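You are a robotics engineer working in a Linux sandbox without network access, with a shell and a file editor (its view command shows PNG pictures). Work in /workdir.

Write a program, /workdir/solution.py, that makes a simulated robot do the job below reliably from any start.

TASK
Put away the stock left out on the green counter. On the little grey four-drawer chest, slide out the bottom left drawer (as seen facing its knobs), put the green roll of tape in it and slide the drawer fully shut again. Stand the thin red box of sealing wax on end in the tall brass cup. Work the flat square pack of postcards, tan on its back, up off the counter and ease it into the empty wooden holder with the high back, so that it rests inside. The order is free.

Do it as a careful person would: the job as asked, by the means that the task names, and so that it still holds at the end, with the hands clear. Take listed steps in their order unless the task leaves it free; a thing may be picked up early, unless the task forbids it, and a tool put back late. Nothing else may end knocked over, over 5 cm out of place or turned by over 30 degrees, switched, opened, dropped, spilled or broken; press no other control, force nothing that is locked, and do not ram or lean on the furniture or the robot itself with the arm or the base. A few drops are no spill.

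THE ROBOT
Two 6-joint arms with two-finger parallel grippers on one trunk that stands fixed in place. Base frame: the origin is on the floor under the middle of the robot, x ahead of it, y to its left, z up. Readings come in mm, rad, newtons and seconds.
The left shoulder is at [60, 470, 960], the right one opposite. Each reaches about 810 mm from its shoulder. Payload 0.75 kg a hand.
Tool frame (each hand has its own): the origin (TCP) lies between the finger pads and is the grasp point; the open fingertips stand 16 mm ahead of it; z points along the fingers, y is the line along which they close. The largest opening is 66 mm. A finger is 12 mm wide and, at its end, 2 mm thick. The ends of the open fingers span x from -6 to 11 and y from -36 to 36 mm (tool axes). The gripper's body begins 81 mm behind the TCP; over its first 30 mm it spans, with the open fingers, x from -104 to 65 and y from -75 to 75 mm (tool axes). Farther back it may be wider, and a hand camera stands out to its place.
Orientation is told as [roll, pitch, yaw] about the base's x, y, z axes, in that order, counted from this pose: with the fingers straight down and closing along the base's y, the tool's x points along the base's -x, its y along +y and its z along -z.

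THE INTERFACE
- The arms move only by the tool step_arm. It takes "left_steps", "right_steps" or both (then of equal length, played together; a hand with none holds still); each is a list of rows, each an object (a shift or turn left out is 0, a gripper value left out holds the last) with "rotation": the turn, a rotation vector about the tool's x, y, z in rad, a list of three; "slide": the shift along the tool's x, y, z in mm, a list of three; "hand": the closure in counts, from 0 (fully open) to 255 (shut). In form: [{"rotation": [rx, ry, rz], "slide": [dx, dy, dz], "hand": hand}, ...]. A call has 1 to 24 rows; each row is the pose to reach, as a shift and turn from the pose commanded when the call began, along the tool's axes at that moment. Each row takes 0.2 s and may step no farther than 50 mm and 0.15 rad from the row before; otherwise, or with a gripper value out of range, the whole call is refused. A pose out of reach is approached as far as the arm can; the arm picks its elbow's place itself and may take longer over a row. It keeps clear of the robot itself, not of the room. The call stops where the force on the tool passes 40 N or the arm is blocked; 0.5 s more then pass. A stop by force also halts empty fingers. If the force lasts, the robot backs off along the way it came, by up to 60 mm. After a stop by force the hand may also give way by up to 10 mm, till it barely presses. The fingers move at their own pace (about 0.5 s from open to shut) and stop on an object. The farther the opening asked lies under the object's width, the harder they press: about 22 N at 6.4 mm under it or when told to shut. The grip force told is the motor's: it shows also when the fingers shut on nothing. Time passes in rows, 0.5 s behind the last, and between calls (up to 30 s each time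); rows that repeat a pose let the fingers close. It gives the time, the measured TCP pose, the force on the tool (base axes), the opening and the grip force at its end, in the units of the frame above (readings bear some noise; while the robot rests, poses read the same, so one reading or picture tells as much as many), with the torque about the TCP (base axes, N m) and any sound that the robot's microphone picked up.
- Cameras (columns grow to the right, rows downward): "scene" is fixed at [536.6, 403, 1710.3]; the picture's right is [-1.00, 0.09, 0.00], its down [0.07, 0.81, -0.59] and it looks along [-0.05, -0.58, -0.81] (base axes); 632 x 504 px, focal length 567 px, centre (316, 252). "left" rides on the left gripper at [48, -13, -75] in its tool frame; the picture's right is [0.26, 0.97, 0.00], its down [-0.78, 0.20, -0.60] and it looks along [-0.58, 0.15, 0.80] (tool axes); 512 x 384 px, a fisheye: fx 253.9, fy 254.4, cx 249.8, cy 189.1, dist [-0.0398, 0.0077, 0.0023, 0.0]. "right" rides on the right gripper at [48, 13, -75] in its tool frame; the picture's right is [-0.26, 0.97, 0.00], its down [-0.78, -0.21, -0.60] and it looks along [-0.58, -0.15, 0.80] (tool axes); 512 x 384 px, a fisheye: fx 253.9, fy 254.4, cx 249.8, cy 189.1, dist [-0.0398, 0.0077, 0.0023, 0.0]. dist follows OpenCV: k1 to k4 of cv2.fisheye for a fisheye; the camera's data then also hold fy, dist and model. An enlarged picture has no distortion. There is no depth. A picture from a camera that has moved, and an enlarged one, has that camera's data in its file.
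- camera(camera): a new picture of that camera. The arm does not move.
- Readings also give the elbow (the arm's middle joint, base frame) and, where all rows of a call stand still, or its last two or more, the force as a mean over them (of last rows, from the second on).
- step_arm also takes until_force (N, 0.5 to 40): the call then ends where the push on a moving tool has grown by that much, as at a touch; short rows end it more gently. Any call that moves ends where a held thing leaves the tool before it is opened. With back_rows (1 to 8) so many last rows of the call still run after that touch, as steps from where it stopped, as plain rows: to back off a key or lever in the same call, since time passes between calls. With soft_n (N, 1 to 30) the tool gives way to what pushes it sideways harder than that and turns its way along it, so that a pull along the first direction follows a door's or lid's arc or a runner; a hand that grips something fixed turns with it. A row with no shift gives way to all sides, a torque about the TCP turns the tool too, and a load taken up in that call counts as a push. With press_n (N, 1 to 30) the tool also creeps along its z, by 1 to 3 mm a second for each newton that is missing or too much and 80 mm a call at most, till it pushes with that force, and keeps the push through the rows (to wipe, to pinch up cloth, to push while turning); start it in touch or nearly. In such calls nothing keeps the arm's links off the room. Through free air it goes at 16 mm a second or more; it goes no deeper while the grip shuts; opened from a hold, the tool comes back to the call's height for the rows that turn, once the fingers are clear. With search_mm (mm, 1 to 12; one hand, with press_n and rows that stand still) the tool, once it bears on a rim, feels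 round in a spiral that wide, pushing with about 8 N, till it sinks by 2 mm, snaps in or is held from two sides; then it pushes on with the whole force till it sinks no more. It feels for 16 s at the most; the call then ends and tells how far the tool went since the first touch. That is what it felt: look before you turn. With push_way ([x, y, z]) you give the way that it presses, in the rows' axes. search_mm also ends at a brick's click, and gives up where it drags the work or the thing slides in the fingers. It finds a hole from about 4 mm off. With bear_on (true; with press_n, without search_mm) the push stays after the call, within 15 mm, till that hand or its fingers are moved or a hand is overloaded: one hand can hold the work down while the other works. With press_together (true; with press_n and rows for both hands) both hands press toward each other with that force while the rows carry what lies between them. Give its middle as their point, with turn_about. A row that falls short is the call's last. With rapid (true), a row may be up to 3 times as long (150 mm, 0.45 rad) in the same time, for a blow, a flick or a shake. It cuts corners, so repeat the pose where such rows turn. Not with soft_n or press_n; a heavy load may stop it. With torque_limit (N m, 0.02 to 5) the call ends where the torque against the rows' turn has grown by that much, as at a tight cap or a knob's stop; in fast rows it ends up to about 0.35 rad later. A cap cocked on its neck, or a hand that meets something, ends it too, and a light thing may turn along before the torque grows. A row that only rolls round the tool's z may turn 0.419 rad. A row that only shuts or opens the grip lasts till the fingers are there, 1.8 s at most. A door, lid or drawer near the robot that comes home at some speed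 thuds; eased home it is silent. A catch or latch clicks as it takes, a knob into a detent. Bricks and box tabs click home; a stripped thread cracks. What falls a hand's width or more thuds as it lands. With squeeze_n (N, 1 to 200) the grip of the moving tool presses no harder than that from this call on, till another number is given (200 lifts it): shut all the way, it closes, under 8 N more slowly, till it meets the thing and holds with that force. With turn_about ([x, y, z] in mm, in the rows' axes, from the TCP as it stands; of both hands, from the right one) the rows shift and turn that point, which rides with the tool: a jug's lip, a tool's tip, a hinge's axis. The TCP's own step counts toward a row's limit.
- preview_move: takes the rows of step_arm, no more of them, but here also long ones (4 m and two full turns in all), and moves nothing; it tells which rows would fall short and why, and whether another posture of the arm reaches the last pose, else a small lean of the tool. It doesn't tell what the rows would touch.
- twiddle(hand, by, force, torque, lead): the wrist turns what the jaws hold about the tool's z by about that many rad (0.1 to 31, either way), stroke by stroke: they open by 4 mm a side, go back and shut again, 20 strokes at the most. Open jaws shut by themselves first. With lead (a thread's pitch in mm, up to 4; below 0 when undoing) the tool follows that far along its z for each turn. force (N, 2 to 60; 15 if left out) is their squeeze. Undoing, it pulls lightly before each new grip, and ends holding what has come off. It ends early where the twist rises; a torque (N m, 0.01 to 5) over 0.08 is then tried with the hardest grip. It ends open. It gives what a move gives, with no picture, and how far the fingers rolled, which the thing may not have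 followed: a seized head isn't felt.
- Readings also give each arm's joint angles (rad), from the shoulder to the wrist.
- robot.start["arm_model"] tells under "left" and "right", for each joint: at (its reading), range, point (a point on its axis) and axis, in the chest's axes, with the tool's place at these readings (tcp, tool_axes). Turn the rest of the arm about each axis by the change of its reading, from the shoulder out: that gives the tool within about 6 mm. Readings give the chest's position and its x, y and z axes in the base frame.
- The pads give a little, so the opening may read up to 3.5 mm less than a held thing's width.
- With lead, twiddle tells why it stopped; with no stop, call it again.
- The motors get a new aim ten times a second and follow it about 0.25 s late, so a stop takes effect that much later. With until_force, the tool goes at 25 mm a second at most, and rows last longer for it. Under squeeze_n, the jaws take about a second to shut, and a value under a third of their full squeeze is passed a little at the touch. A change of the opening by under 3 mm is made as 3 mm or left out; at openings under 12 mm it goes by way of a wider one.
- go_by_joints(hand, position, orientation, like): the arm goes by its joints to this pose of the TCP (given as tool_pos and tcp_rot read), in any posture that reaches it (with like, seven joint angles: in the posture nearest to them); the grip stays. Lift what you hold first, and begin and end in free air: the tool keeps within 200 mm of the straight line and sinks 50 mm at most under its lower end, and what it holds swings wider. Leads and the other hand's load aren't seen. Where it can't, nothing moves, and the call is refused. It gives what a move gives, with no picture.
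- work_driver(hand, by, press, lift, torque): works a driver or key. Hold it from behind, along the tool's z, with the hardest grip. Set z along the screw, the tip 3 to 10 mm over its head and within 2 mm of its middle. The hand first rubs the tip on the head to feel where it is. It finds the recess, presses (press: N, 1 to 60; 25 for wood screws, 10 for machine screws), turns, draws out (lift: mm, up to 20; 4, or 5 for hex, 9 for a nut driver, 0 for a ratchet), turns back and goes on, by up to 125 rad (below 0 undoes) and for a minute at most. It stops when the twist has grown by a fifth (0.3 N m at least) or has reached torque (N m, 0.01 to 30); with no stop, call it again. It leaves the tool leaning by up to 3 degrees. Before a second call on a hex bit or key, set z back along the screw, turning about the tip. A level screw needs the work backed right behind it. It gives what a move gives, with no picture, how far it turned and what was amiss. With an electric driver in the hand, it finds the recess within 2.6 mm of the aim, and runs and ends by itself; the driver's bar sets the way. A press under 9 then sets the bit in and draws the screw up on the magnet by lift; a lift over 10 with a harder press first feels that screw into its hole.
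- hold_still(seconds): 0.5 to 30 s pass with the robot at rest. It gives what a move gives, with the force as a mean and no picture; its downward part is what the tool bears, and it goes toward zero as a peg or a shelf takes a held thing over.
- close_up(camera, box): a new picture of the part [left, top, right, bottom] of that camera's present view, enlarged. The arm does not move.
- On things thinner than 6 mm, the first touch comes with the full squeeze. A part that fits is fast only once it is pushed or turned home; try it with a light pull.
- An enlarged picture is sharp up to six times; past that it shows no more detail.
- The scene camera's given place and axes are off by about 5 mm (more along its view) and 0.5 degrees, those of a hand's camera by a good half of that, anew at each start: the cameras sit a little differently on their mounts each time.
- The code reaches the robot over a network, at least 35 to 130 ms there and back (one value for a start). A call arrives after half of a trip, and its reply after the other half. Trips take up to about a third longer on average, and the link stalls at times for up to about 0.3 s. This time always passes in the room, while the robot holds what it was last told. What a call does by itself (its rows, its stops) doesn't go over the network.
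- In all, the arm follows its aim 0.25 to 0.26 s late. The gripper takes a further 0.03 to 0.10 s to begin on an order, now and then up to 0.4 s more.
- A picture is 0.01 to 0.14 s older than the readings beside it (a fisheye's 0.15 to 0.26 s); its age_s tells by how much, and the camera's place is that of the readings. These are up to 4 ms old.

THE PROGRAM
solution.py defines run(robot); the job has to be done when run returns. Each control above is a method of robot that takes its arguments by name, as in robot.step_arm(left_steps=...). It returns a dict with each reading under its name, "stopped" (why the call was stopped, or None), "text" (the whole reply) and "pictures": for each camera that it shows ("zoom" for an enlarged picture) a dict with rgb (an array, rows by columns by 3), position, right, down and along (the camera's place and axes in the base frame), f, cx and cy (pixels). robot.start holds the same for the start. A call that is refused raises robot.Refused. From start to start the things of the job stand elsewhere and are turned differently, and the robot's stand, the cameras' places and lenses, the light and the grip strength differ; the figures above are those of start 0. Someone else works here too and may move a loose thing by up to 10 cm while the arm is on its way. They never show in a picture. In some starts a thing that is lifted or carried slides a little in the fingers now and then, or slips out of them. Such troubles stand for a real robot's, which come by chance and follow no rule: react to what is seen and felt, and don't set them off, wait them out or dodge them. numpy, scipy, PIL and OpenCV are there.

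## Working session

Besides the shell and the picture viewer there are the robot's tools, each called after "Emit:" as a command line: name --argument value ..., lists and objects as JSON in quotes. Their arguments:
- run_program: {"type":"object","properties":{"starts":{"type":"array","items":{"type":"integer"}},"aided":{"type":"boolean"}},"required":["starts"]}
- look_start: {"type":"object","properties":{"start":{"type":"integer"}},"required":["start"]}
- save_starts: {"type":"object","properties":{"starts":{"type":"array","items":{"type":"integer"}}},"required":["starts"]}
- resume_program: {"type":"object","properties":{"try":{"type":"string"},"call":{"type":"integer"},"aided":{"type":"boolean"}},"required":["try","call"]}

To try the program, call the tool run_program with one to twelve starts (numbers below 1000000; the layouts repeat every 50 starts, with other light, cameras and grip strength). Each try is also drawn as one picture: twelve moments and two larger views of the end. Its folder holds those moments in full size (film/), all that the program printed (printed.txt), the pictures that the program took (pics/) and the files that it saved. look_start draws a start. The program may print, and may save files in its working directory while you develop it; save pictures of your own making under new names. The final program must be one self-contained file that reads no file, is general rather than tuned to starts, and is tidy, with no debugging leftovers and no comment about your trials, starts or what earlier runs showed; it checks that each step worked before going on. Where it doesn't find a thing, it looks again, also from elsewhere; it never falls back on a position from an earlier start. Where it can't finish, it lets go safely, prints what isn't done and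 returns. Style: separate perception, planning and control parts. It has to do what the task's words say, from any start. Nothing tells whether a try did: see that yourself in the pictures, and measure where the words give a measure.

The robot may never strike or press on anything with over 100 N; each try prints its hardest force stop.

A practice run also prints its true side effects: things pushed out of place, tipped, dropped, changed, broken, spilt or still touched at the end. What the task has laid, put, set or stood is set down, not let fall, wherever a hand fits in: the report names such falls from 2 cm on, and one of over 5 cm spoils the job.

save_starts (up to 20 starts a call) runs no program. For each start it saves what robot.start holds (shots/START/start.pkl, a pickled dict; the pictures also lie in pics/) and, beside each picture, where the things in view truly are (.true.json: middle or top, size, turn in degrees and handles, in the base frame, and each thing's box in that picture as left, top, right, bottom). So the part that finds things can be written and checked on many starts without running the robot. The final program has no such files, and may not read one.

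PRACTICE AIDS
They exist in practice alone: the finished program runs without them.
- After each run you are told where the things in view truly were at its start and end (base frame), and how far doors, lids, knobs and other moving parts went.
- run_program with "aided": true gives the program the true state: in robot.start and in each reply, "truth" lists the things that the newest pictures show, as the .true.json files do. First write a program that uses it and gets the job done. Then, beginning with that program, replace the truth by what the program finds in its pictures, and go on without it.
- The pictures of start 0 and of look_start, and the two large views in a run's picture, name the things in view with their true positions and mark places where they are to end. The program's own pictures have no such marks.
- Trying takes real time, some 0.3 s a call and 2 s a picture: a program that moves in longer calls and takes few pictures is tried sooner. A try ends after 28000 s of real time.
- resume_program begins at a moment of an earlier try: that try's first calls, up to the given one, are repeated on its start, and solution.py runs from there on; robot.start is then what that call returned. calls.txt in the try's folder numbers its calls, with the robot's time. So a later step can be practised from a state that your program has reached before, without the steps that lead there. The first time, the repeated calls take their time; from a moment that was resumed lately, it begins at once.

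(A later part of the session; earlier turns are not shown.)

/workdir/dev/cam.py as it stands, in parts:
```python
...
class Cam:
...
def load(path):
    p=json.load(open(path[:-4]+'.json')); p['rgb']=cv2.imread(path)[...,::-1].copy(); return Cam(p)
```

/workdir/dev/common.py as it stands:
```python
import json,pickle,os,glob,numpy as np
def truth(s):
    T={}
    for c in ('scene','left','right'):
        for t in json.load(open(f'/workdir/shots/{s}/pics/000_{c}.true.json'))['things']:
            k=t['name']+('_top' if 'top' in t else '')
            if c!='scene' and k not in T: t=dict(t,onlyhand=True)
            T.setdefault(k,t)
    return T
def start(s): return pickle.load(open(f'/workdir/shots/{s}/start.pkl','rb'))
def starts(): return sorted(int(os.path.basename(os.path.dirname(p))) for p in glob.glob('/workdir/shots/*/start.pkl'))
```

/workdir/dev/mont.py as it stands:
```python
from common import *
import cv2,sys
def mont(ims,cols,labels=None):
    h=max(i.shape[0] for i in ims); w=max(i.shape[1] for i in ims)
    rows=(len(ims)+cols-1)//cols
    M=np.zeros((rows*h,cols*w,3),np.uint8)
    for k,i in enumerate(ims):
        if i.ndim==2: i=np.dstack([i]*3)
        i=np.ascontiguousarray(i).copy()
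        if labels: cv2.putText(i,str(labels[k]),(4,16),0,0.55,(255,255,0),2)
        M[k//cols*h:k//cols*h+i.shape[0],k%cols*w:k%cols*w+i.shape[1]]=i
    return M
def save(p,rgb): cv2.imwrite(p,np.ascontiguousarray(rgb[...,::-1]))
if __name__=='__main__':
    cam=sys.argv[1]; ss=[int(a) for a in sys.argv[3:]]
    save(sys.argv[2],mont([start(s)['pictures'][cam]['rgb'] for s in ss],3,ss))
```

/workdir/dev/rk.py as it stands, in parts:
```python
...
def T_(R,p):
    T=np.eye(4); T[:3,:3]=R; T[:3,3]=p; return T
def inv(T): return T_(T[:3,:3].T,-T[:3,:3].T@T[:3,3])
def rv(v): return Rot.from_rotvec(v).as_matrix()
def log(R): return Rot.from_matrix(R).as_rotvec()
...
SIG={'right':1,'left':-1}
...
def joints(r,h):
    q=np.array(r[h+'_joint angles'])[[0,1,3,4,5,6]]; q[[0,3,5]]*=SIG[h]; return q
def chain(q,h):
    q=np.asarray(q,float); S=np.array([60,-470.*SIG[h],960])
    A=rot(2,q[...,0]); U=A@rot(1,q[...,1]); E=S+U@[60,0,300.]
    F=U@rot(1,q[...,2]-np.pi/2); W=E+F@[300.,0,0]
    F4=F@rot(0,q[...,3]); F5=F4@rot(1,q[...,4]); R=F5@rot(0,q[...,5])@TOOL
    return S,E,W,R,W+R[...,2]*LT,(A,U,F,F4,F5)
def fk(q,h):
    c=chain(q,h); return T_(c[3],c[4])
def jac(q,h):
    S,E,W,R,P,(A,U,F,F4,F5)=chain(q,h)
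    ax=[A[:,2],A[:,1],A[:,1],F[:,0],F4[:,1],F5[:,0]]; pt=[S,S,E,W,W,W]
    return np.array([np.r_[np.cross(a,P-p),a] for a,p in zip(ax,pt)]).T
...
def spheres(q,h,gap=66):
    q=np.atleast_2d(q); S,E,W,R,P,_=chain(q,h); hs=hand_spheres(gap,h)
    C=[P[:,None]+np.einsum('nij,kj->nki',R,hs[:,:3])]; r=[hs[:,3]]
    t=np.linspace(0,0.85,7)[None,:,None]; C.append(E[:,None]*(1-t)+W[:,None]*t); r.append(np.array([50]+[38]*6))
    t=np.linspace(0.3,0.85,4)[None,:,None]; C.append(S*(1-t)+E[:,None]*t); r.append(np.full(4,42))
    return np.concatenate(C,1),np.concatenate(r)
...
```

View /tmp/a.png

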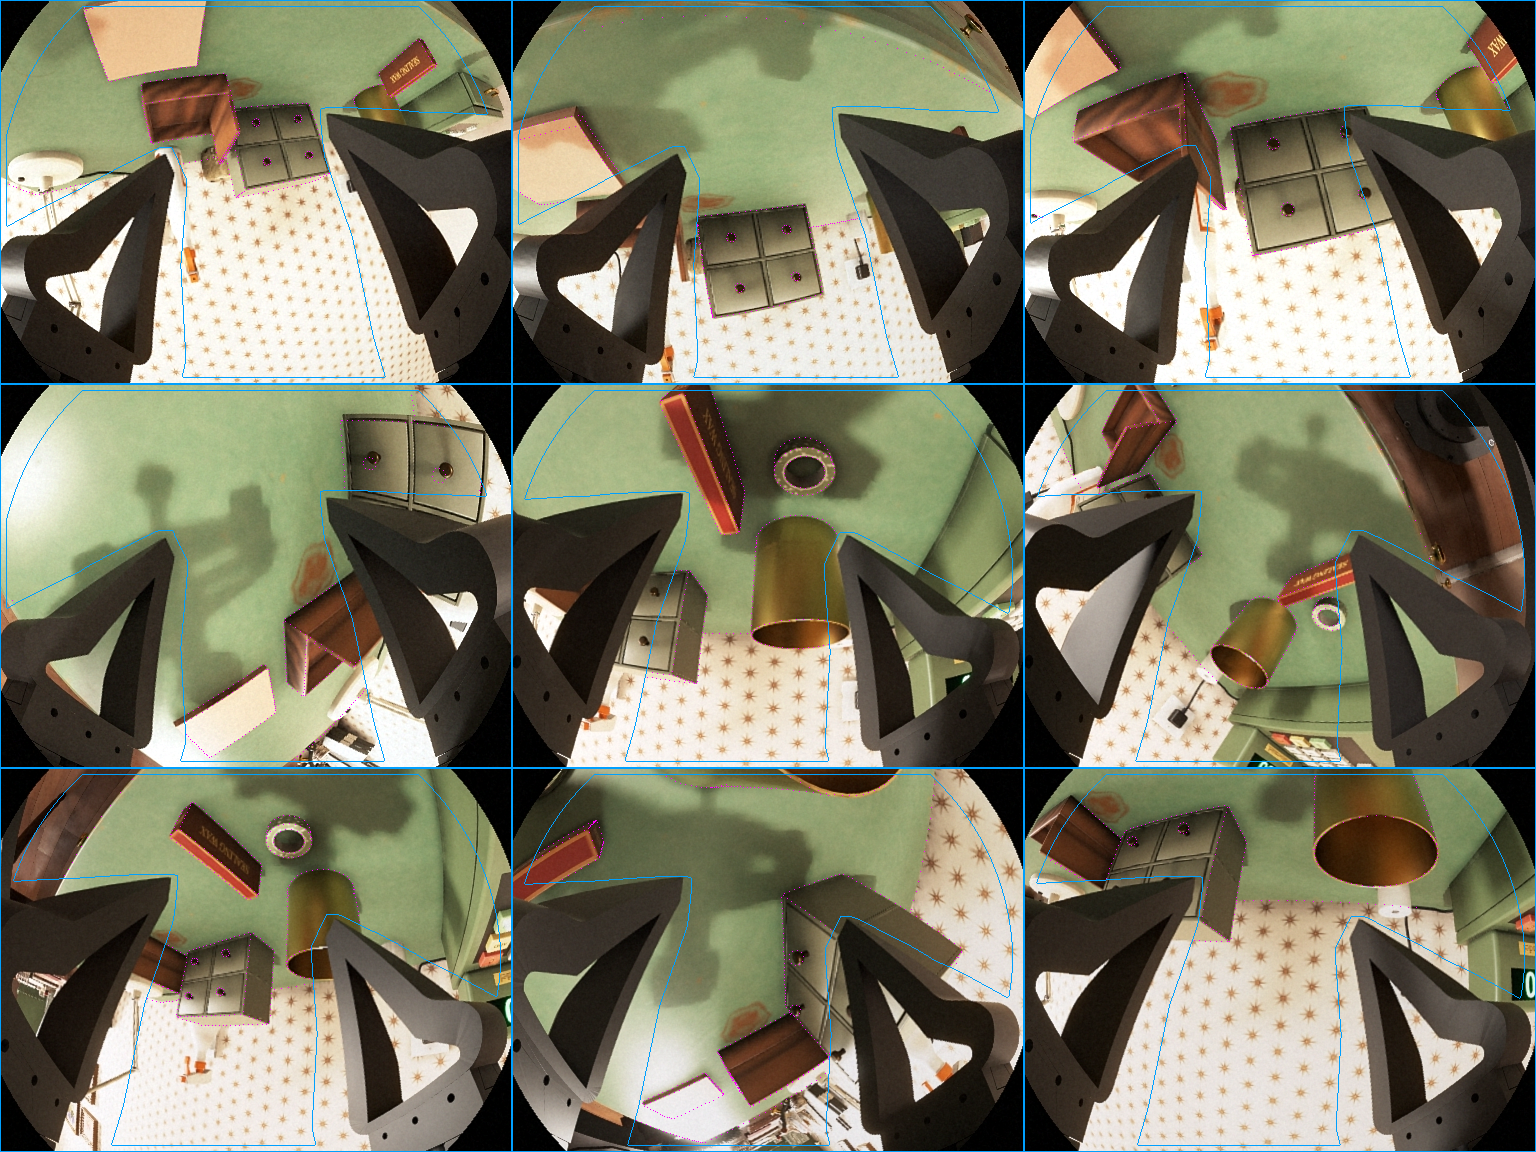

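```bash
cd /workdir/dev; cat > /tmp/t2.py <<'E'
import sys; sys.path.insert(0,'/workdir/dev')
from trk import *
np.set_printoptions(precision=1,suppress=True,linewidth=190)
O=pickle.load(open('/tmp/cal.pkl','rb'))
for s in (8,14):
  for h in SIG:
    oo=[o for o in O if o['s']==s and o['h']==h]; rows=[]
    for o in oo:
        T=fk(o['q'],h); M=inv(T)@o['cam']; Tt=o['true']@inv(M)
        dp=Tt[:3,3]-T[:3,3]; w=log(Tt[:3,:3]@T[:3,:3].T); dq=np.linalg.solve(jac(o['q'],h),np.r_[dp,w])
        o['dp']=dp;o['w']=w
        rows.append(np.r_[dp,np.degrees(w)])
        if s==8 and h=='right' and len(rows)<30: print((o['q']*57.3).round(),'dp',dp,'w',np.degrees(w),'dq',dq*1000,'e',np.sign(o['qc']-o['q']+[0,.02,0,0,0,0]).astype(int))
    rows=np.array(rows); print(s,h,'mean',rows.mean(0),'sd',rows.std(0))
E
python3 /tmp/t2.py | tr -s ' '
```

```text
[ 43. 15. 79. -23. 71. -32.] dp [-3.9 -3.4 -4. ] w [ 2.7 3.2 -2.6] dq [-23.3 -1.3 -4.2 70.1 19.8 10.8] e [-1 1 -1 -1 -1 -1]
[ 31. 1. 123. 8. 18. -12.] dp [ 5.9 -2.8 0.7] w [ 2.5 2.4 -2. ] dq [-33.1 11.9 -21.6 136.1 26.6 -90.4] e [-1 -1 1 1 -1 -1]
[ 30. -0. 123. 9. 18. -12.] dp [ 5.2 -4.9 -0.6] w [ 3.7 2.3 -3.8] dq [-33.1 7. -4.2 125.5 1.1 -46.1] e [ 1 1 1 1 -1 -1]
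[ 30. 1. 123. 11. 18. -14.] dp [ 4.9 -5.3 1.1] w [ 3.1 3. -3.5] dq [-34.9 5.6 -16.8 116.9 31.8 -43.4] e [ 1 -1 1 -1 -1 1]
[ 68. 7. 94. -37. 56. 63.] dp [ 5.3 -8.7 -8.1] w [ 0.9 4.2 -2.7] dq [-39.2 1. -2.1 82.3 6.8 -15.4] e [ 1 1 -1 -1 1 1]
[ 42. 44. 28. -3. 108. -23.] dp [-3.4 0.4 2.9] w [ 2.1 2.3 -1.5] dq [-15.3 1.6 -15. 56.5 19.8 27.9] e [-1 1 -1 1 1 -1]
[ 42. 45. 27. -3. 109. -24.] dp [-2.4 -1.1 2.1] w [ 1.7 3.4 -0.8] dq [-21.6 37.2 -79.4 64.7 66.7 8.5] e [ 1 -1 1 -1 -1 1]
[ 42. 45. 26. -3. 109. -24.] dp [-0.8 0.4 1.4] w [ 1.7 2.8 -0.7] dq [-18.8 42.8 -88.1 57.4 61.3 9. ] e [-1 -1 1 1 -1 1]
[ 52. -21. 131. -38. 29. 49.] dp [ 7. -6. -1.3] w [ 1.9 3.1 -3.7] dq [-37. 11.2 -21.8 82.9 17.5 -16.6] e [ 1 -1 1 -1 -1 1]
[ 48. 49. 29. -1. 102. 29.] dp [ 1.7 -4.9 3.7] w [ 2.3 2.3 -1.6] dq [-28.4 -23. 30.5 58.3 -10.1 11.1] e [-1 1 -1 1 1 1]
[ 48. 50. 28. -1. 102. 29.] dp [ 0.9 -3.8 -2.9] w [ 1.9 3.1 -1.1] dq [-28. -2.3 13.8 63.8 0.8 3.6] e [-1 -1 -1 1 1 1]
[ 48. 50. 28. -1. 102. 29.] dp [ 2.2 -2.5 3.6] w [ 2.5 2.8 -1. ] dq [-29.2 3. -18.6 67.3 14.6 1.9] e [-1 1 1 1 1 1]
[ 42. 6. 114. -60. 51. 7.] dp [ 1.4 -10.5 -5.5] w [ 2.8 1.9 -5.5] dq [-27.7 14.3 -26.2 75.7 27.9 15.6] e [ 1 -1 1 -1 -1 1]
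[ 20. 23. 63. 10. 62. -18.] dp [ 3.2 -3.6 7.3] w [ 3.9 1.5 -1.2] dq [-30.6 6.9 -28.3 73.9 22.6 0.2] e [ 1 1 -1 -1 1 1]
[ 21. 25. 63. 10. 61. -18.] dp [ 3.2 -1.9 2.5] w [ 3.3 1.9 -0.9] dq [-25.5 15.2 -29.9 66.3 25.9 -2.6] e [-1 -1 -1 1 1 1]
[ 21. 25. 62. 10. 62. -18.] dp [ 4.3 -1.9 4.5] w [ 3.5 1.6 -0.9] dq [-26.9 15.9 -35.1 69.3 24.1 -4.1] e [-1 -1 1 1 1 1]
[ 36. 38. 37. 0. 106. 15.] dp [-0. -2.5 0.6] w [ 2.9 2.7 -0.8] dq [-30.1 3.4 -7.6 70.8 13.4 2.4] e [ 1 1 -1 -1 -1 1]
[ 57. 9. 118. -44. 24. 62.] dp [ 5. -8.9 0. ] w [ 1.2 2.5 -5.5] dq [-16.8 -2.8 -9.7 57.6 36.9 31. ] e [ 1 -1 1 -1 -1 1]
[ 57. 8. 118. -45. 23. 62.] dp [ 6.5 -7.2 1.2] w [ 2. 2.3 -4.5] dq [-23.5 -4.5 -6.8 56.1 12.6 20.4] e [ 1 1 1 1 1 -1]
[ 57. 9. 119. -45. 23. 62.] dp [ 3.6 -8.6 -0.4] w [ 2. 2.5 -4.8] dq [-20. -7.9 2.6 55.3 12.6 30. ] e [ 1 -1 -1 -1 1 1]
[ 48. -13. 134. -29. 43. 64.] dp [ 5.1 1.2 -4.8] w [ 1.3 1.6 -3.5] dq [-22. 33.7 -23.5 32.3 0.1 24.4] e [ 1 -1 -1 1 1 1]
[ 21. 25. 59. -1. 100. -18.] dp [-2. 2.4 -0.3] w [ 3. 1.9 -2.3] dq [-20.4 7.1 -10.5 63. 16.4 25.5] e [-1 1 -1 1 1 -1]
[ 21. 27. 59. -1. 101. -17.] dp [-1. 4.2 0.8] w [ 3.9 2.1 -1.7] dq [-23.6 11.9 -22.3 77.6 20.1 12.3] e [-1 -1 -1 -1 1 -1]
[ 21. 26. 58. -1. 102. -18.] dp [-1.1 -1. 1.2] w [ 2.8 2.2 -1.5] dq [-26.3 11.7 -22.7 59.7 30.2 4.6] e [ 1 -1 1 1 -1 1]
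[ 41. -13. 122. -12. 22. 105.] dp [ 6.9 -8.3 -0.8] w [ 0.7 2.7 -2.9] dq [-30.1 9.6 -23.4 50.2 42. -7.3] e [ 1 -1 1 -1 -1 1]
[ 51. 15. 97. -43. 39. 64.] dp [ 4.3 -9.1 -2.4] w [ 2.3 2.9 -4.4] dq [-23.6 3. -16. 68.2 27.2 15.9] e [ 1 1 -1 -1 1 -1]
[ 51. 17. 95. -42. 39. 63.] dp [ 4.8 -8.4 -2.4] w [ 1.8 3.3 -3.9] dq [-26. 6.4 -25.2 86.5 32.6 -14.6] e [-1 -1 1 -1 -1 1]
[ 51. 17. 95. -43. 39. 64.] dp [ 5.4 -6.6 -0.8] w [ 1.8 2.5 -3.3] dq [-23.3 5.2 -22.4 69.4 21.4 -8.2] e [-1 -1 1 1 1 1]
[49. 42. 41. -2. 98. 84.] dp [ 2.2 -5.3 -0.1] w [ 2.1 2.2 -1.2] dq [-28.8 -17.9 31.7 52.7 -15.8 -0.8] e [-1 1 -1 1 -1 1]
8 right mean [ 2.4 -5.1 -0.8 2.3 2.6 -2.6] sd [3.1 4. 3.3 0.8 0.7 1.3]
8 left mean [ 5.6 2.1 -2.4 3.3 -0.1 -2.5] sd [3.8 4.7 2.3 0.8 0.8 0.9]
14 right mean [ 3.4 -2.2 1.3 1. 1.1 -2.9] sd [2.4 2.6 1.6 0.8 0.6 0.6]
14 left mean [ 6.4 3.8 -1.8 2.2 -0.7 2.3] sd [5.4 6. 5.1 1.2 1.7 1.8]
```

```bash
cd /workdir/dev; cat > /tmp/t3.py <<'E'
import sys; sys.path.insert(0,'/workdir/dev')
from trk import *
from scipy.optimize import least_squares
np.set_printoptions(precision=1,suppress=True,linewidth=190)
O=pickle.load(open('/tmp/cal.pkl','rb'))
def grav(q,h):
    S,E,W,R,P,(A,U,F,F4,F5)=chain(q,h)
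    ax=[A[:,2],A[:,1],A[:,1],F[:,0],F4[:,1],F5[:,0]]; pt=[S,S,E,W,W,W]
    ms=[(0.8,S+.7*(E-S),1),(0.32,E+.3*(W-E),2),(0.42,E+.75*(W-E),3),(0.12,W+R[:,2]*45,4),(0.6,W+R@[-10,0,105],5)]
    return np.array([sum(m*a@np.cross(c-p,[0,0,-9.81e-3]) for m,c,k in ms if k>=j) for j,(a,p) in enumerate(zip(ax,pt))])
for s in (8,14):
  L=pickle.load(open(f'/workdir/runs/006_start{s}/log.pkl','rb'))
  for h in SIG:
    oo=[o for o in O if o['s']==s and o['h']==h]
    for o in oo:
        o['dir']=np.sign(o['q']-joints(L[o['i']-2]['r'],h)); o['g']=grav(o['q'],h); o['W']=np.linalg.cholesky(np.linalg.inv(np.linalg.inv(o['H'])+np.diag([.3]*3+[.002]*3)**2)).T
    def res(v,use,raw=False):
        R=[]
        for o in oo:
            dq=v[:6]+use[0]*v[12:18]*o['g']+use[1]*v[18:24]*o['dir']+use[2]*v[24:30]*np.tanh(o['g']/.05)
            T=fk(o['q']+dq,h)@inv(fk(o['q'],h))@o['cam']@T_(rv(v[9:12]),v[6:9]); D=inv(o['true'])@T; e=np.r_[D[:3,3],log(D[:3,:3])]
            if raw: 
                Tt=o['true']@inv(inv(fk(o['q'],h))@o['cam']); Tm=T@inv(inv(fk(o['q'],h))@o['cam'])
                R.append(np.r_[Tm[:3,3]-Tt[:3,3],np.degrees(log(Tm[:3,:3]@Tt[:3,:3].T))])
            else: R.append(o['W']@e)
        return np.array(R) if raw else np.r_[np.ravel(R),v[6:9]/3,v[9:12]/.005,v[12:]/.05]
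    for use in ((0,0,0),(1,0,0),(1,1,0),(1,1,1)):
        r=least_squares(res,np.zeros(30),args=(use,),loss='soft_l1',x_scale='jac',max_nfev=12); v=r.x; E=res(v,use,True)
        print(s,h,use,'cost %.0f'%r.cost,'mad',1.48*np.median(np.abs(E),0),'off',v[:6]*1e3,'mnt',v[6:9],*(('g',v[12:18]*1e3) if use[0] else ()),*(('dir',v[18:24]*1e3) if use[1] else ()),*(('sg',v[24:]*1e3) if use[2] else ()))
E
python3 /tmp/t3.py | tr -s ' '
```

```text
8 right (0, 0, 0) cost 620 mad [2.3 2.3 1.7 0.6 0.4 0.6] off [-26.1 5. -9.6 62.1 17.3 10.5] mnt [ 1.1 1.6 -0.2]
8 right (1, 0, 0) cost 589 mad [2.1 2.5 1.7 0.5 0.3 0.5] off [-24.6 9.1 -9.7 59.1 19.5 9.4] mnt [0.9 1.8 0.7] g [ 0. -0.9 0.4 16.1 -3.2 -270.8]
8 right (1, 1, 0) cost 439 mad [1.6 1.6 1.7 0.4 0.3 0.3] off [-23.4 6.3 -7. 61.7 21.9 13.4] mnt [-0.1 1.4 1.2] g [ 0. -0.6 -0.3 -4. -8.1 -94.8] dir [-1.6 -1.7 -2.8 -6.3 -6. -6.6]
8 right (1, 1, 1) cost 435 mad [1.7 1.6 1.7 0.5 0.3 0.3] off [-23.3 5.4 -6.2 61.4 20.7 14.4] mnt [-0.2 1.3 1.3] g [ 0. -0.5 -0.5 8.4 -9.3 -7.2] dir [-1.7 -1.8 -2.8 -6.1 -6.2 -6.7] sg [-0. -0. 0. -3.2 1.6 -9.8]
8 left (0, 0, 0) cost 733 mad [2.4 2.5 1.9 0.8 0.6 0.6] off [ 1.6 11.5 -20.2 16.9 40.5 54.9] mnt [-0. 3.1 6.2]
8 left (1, 0, 0) cost 686 mad [2.6 2.9 1.9 0.6 0.5 0.7] off [ 2.1 21.6 -56.2 15.8 47. 59.4] mnt [-0.1 4.6 4.6] g [ -0. -0.9 10.6 -6.8 -41.9 -206.9]
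8 left (1, 1, 0) cost 459 mad [1.9 1.5 1.3 0.3 0.3 0.4] off [ 2.3 17.7 -66.3 15.4 46.1 56.8] mnt [-0.1 2.9 5.5] g [ 0. -0.5 12.3 5.9 -21.6 -103.2] dir [-3.9 -1.5 -2.3 -7.5 -6.3 -9.1]
8 left (1, 1, 1) cost 465 mad [1.9 1.6 1.4 0.4 0.3 0.4] off [ 2. 9. -14.1 16.5 44.6 58.8] mnt [-0.3 2.8 5.3] g [-0. -0.5 1.3 10.4 -9.3 -9. ] dir [-3.9 -1.2 -2.4 -7.6 -6.4 -8.8] sg [ 0. 8.9 -13.9 -1.2 -0.8 -6.2]
14 right (0, 0, 0) cost 648 mad [2.3 1.9 1.3 0.4 0.6 0.7] off [-7.8 1. -6.9 11.7 15. 38.1] mnt [1. 1.1 1.3]
14 right (1, 0, 0) cost 618 mad [2.1 2. 1.5 0.5 0.5 0.6] off [-8.3 10.5 0. 9.4 16.5 39.2] mnt [0.8 1.7 0.7] g [ -0. -1. -2.9 10.9 -2. -232.3]
14 right (1, 1, 0) cost 428 mad [1.7 2. 1.1 0.3 0.3 0.3] off [ -8.9 12. -28.7 14. 18.7 38.5] mnt [ 0.5 1.8 -0.2] g [ -0. -0.6 4.3 -8.1 -1.2 -87.7] dir [-1.6 -2.9 -3.1 -7. -4.9 -7.4]
14 right (1, 1, 1) cost 419 mad [1.7 1.9 1.1 0.3 0.3 0.3] off [ -8.9 11.8 -30.9 28.8 20.1 38.6] mnt [ 0.5 1.8 -0.2] g [-0. -0.6 5.1 -2.7 3. 1. ] dir [-1.7 -2.9 -3.2 -7.1 -5.1 -7.6] sg [ 0. 0. 0. -16.7 -2.8 -6.9]
14 left (0, 0, 0) cost 1171 mad [3.9 4.4 3.4 1.1 0.8 1.1] off [ -9.3 13.3 -15.3 55.3 48.2 -63.4] mnt [0.7 1.1 5.4]
14 left (1, 0, 0) cost 1136 mad [3.7 4.1 2.8 1. 0.7 1. ] off [ -8.4 25.7 -17.8 53.3 46.1 -50.4] mnt [0.5 1.8 5.4] g [ 0. -1.8 0.7 0.7 17.8 -500.5]
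14 left (1, 1, 0) cost 736 mad [3. 3.3 2.6 0.6 0.5 0.5] off [ -7.6 18.9 -42.2 45.9 43.5 -53.5] mnt [1.3 0.7 5.4] g [ 0. -1.3 8.1 -12.6 -9. -28.7] dir [ -5. -2.2 -3.2 -13.4 -11. -16.8]
14 left (1, 1, 1) cost 731 mad [2.8 3.2 2.6 0.6 0.5 0.5] off [ -7.8 17.4 -42.6 46.5 47.1 -55.1] mnt [1.5 1. 5.3] g [ -0. -1. 8.5 -23.7 -0.6 6.4] dir [ -4.9 -2.6 -3.3 -13.7 -11.6 -16.8] sg [ 0. 0.5 -1. 3.9 -5.7 -4. ]
```

```bash
cd /workdir
cd dev; python3 - <<'E'
from trk import *
from mont import *
L=pickle.load(open('../runs/005_start8/log.pkl','rb'))
ims=[]
for i in (26,30):
    c=Cam(L[i]['pics']['right']); im=(255*(c.rgb/255.)**0.55).astype(np.uint8)
    ims.append(cv2.resize(im[90:384,:],None,fx=3,fy=3,interpolation=cv2.INTER_CUBIC))
save('/tmp/a.png',mont(ims,1))
E
```

```text
(no output)
```

View /tmp/a.png

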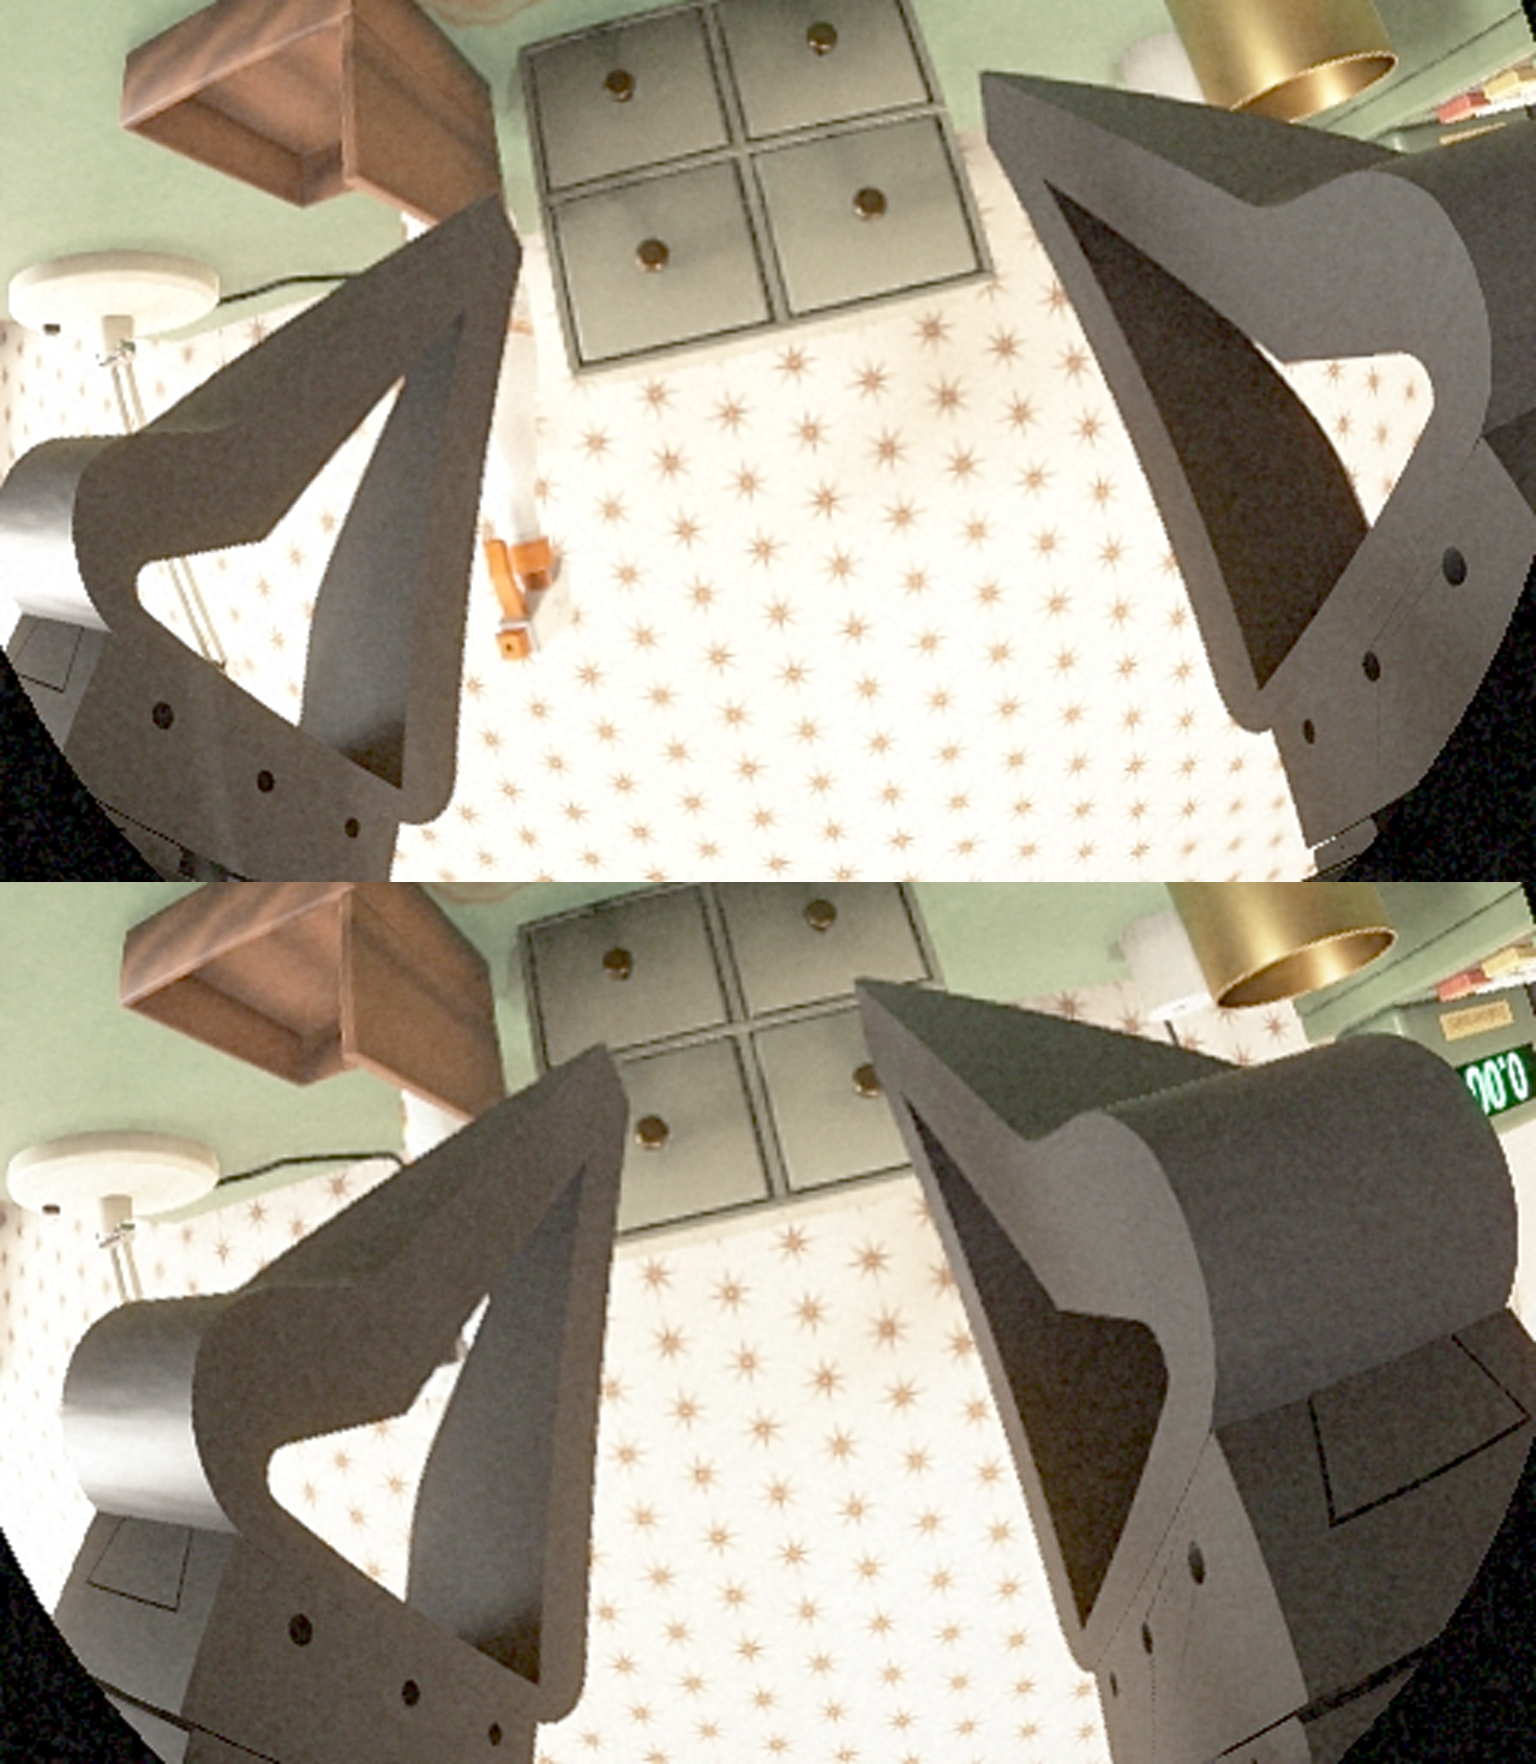

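```bash
cd /workdir; ls; ls dev runs; wc -l dev/*.py; cat solution.py | head -80
```

```text
dev
pics
runs
shots
solution.py
start0
dev:
__pycache__
cam.py
common.py
mf.py
mont.py
rk.py
trk.py

runs:
004_start0
005_start8
006_start14
006_start8
007_start8
   28 dev/cam.py
   11 dev/common.py
    6 dev/mf.py
   16 dev/mont.py
  150 dev/rk.py
  144 dev/trk.py
  355 total
import sys; sys.path.insert(0,'/workdir/dev')
from rk import *
def run(robot):
    d=Dev2(robot); h='right'; out=open('out.txt','w')
    np.set_printoptions(precision=1,suppress=True,linewidth=170)
    def pr(*a): print(*a,file=out)
    try:
        for a in SIG: d.sync(a)
        d.travel('left',ik(T_(aim(-20,80),[230,330,1100]),'left'))
        q=ik(T_(aim(15,45),[520,-40,960]),h); d.travel(h,q)
        def watch(n,tag):
            qc=ik(d.C[h],h); T=d.C[h]
            pr(tag,d.r['clock'],(joints(d.r,h)-qc)*1000,d.pose(h)[:3,3]-T[:3,3])
            z=[]
            for k in range(n):
                p=robot.camera(camera=h)['pictures'][h]; z.append(p['position']-(T@[48,13,-75,1])[:3])
            if n: pr('  cam dz',np.array(z)[:,2])
            for k in range(3):
                d.note(robot.hold_still(seconds=0.5),'hold'); pr('    ',d.r['clock'],(joints(d.r,h)-qc)*1000,d.pose(h)[:3,3]-T[:3,3])
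        watch(10,'travel')
        T0=d.C[h].copy()
        for rows in (1,6):
            for dz in (10,-10,3,-3):
                A=d.C[h].copy(); Ts=[]
                for k in range(1,rows+1):
                    T=A.copy(); T[2,3]+=dz*k/rows; Ts.append(T)
                d.send(h,Ts); watch(10 if dz==10 else 0,f'rows {rows} dz {dz}')
        for ax in range(3):
            pr('axis',ax)
            for k in list(range(2,13,2))+list(range(10,-13,-2))+list(range(-10,1,2)):
                T=T0.copy(); T[ax,3]+=k; d.send(h,[T]*3)
                pr(k,(joints(d.r,h)-ik(T,h))*1000,d.pose(h)[:3,3]-T0[:3,3])
    finally: d.dump(); out.close()
```

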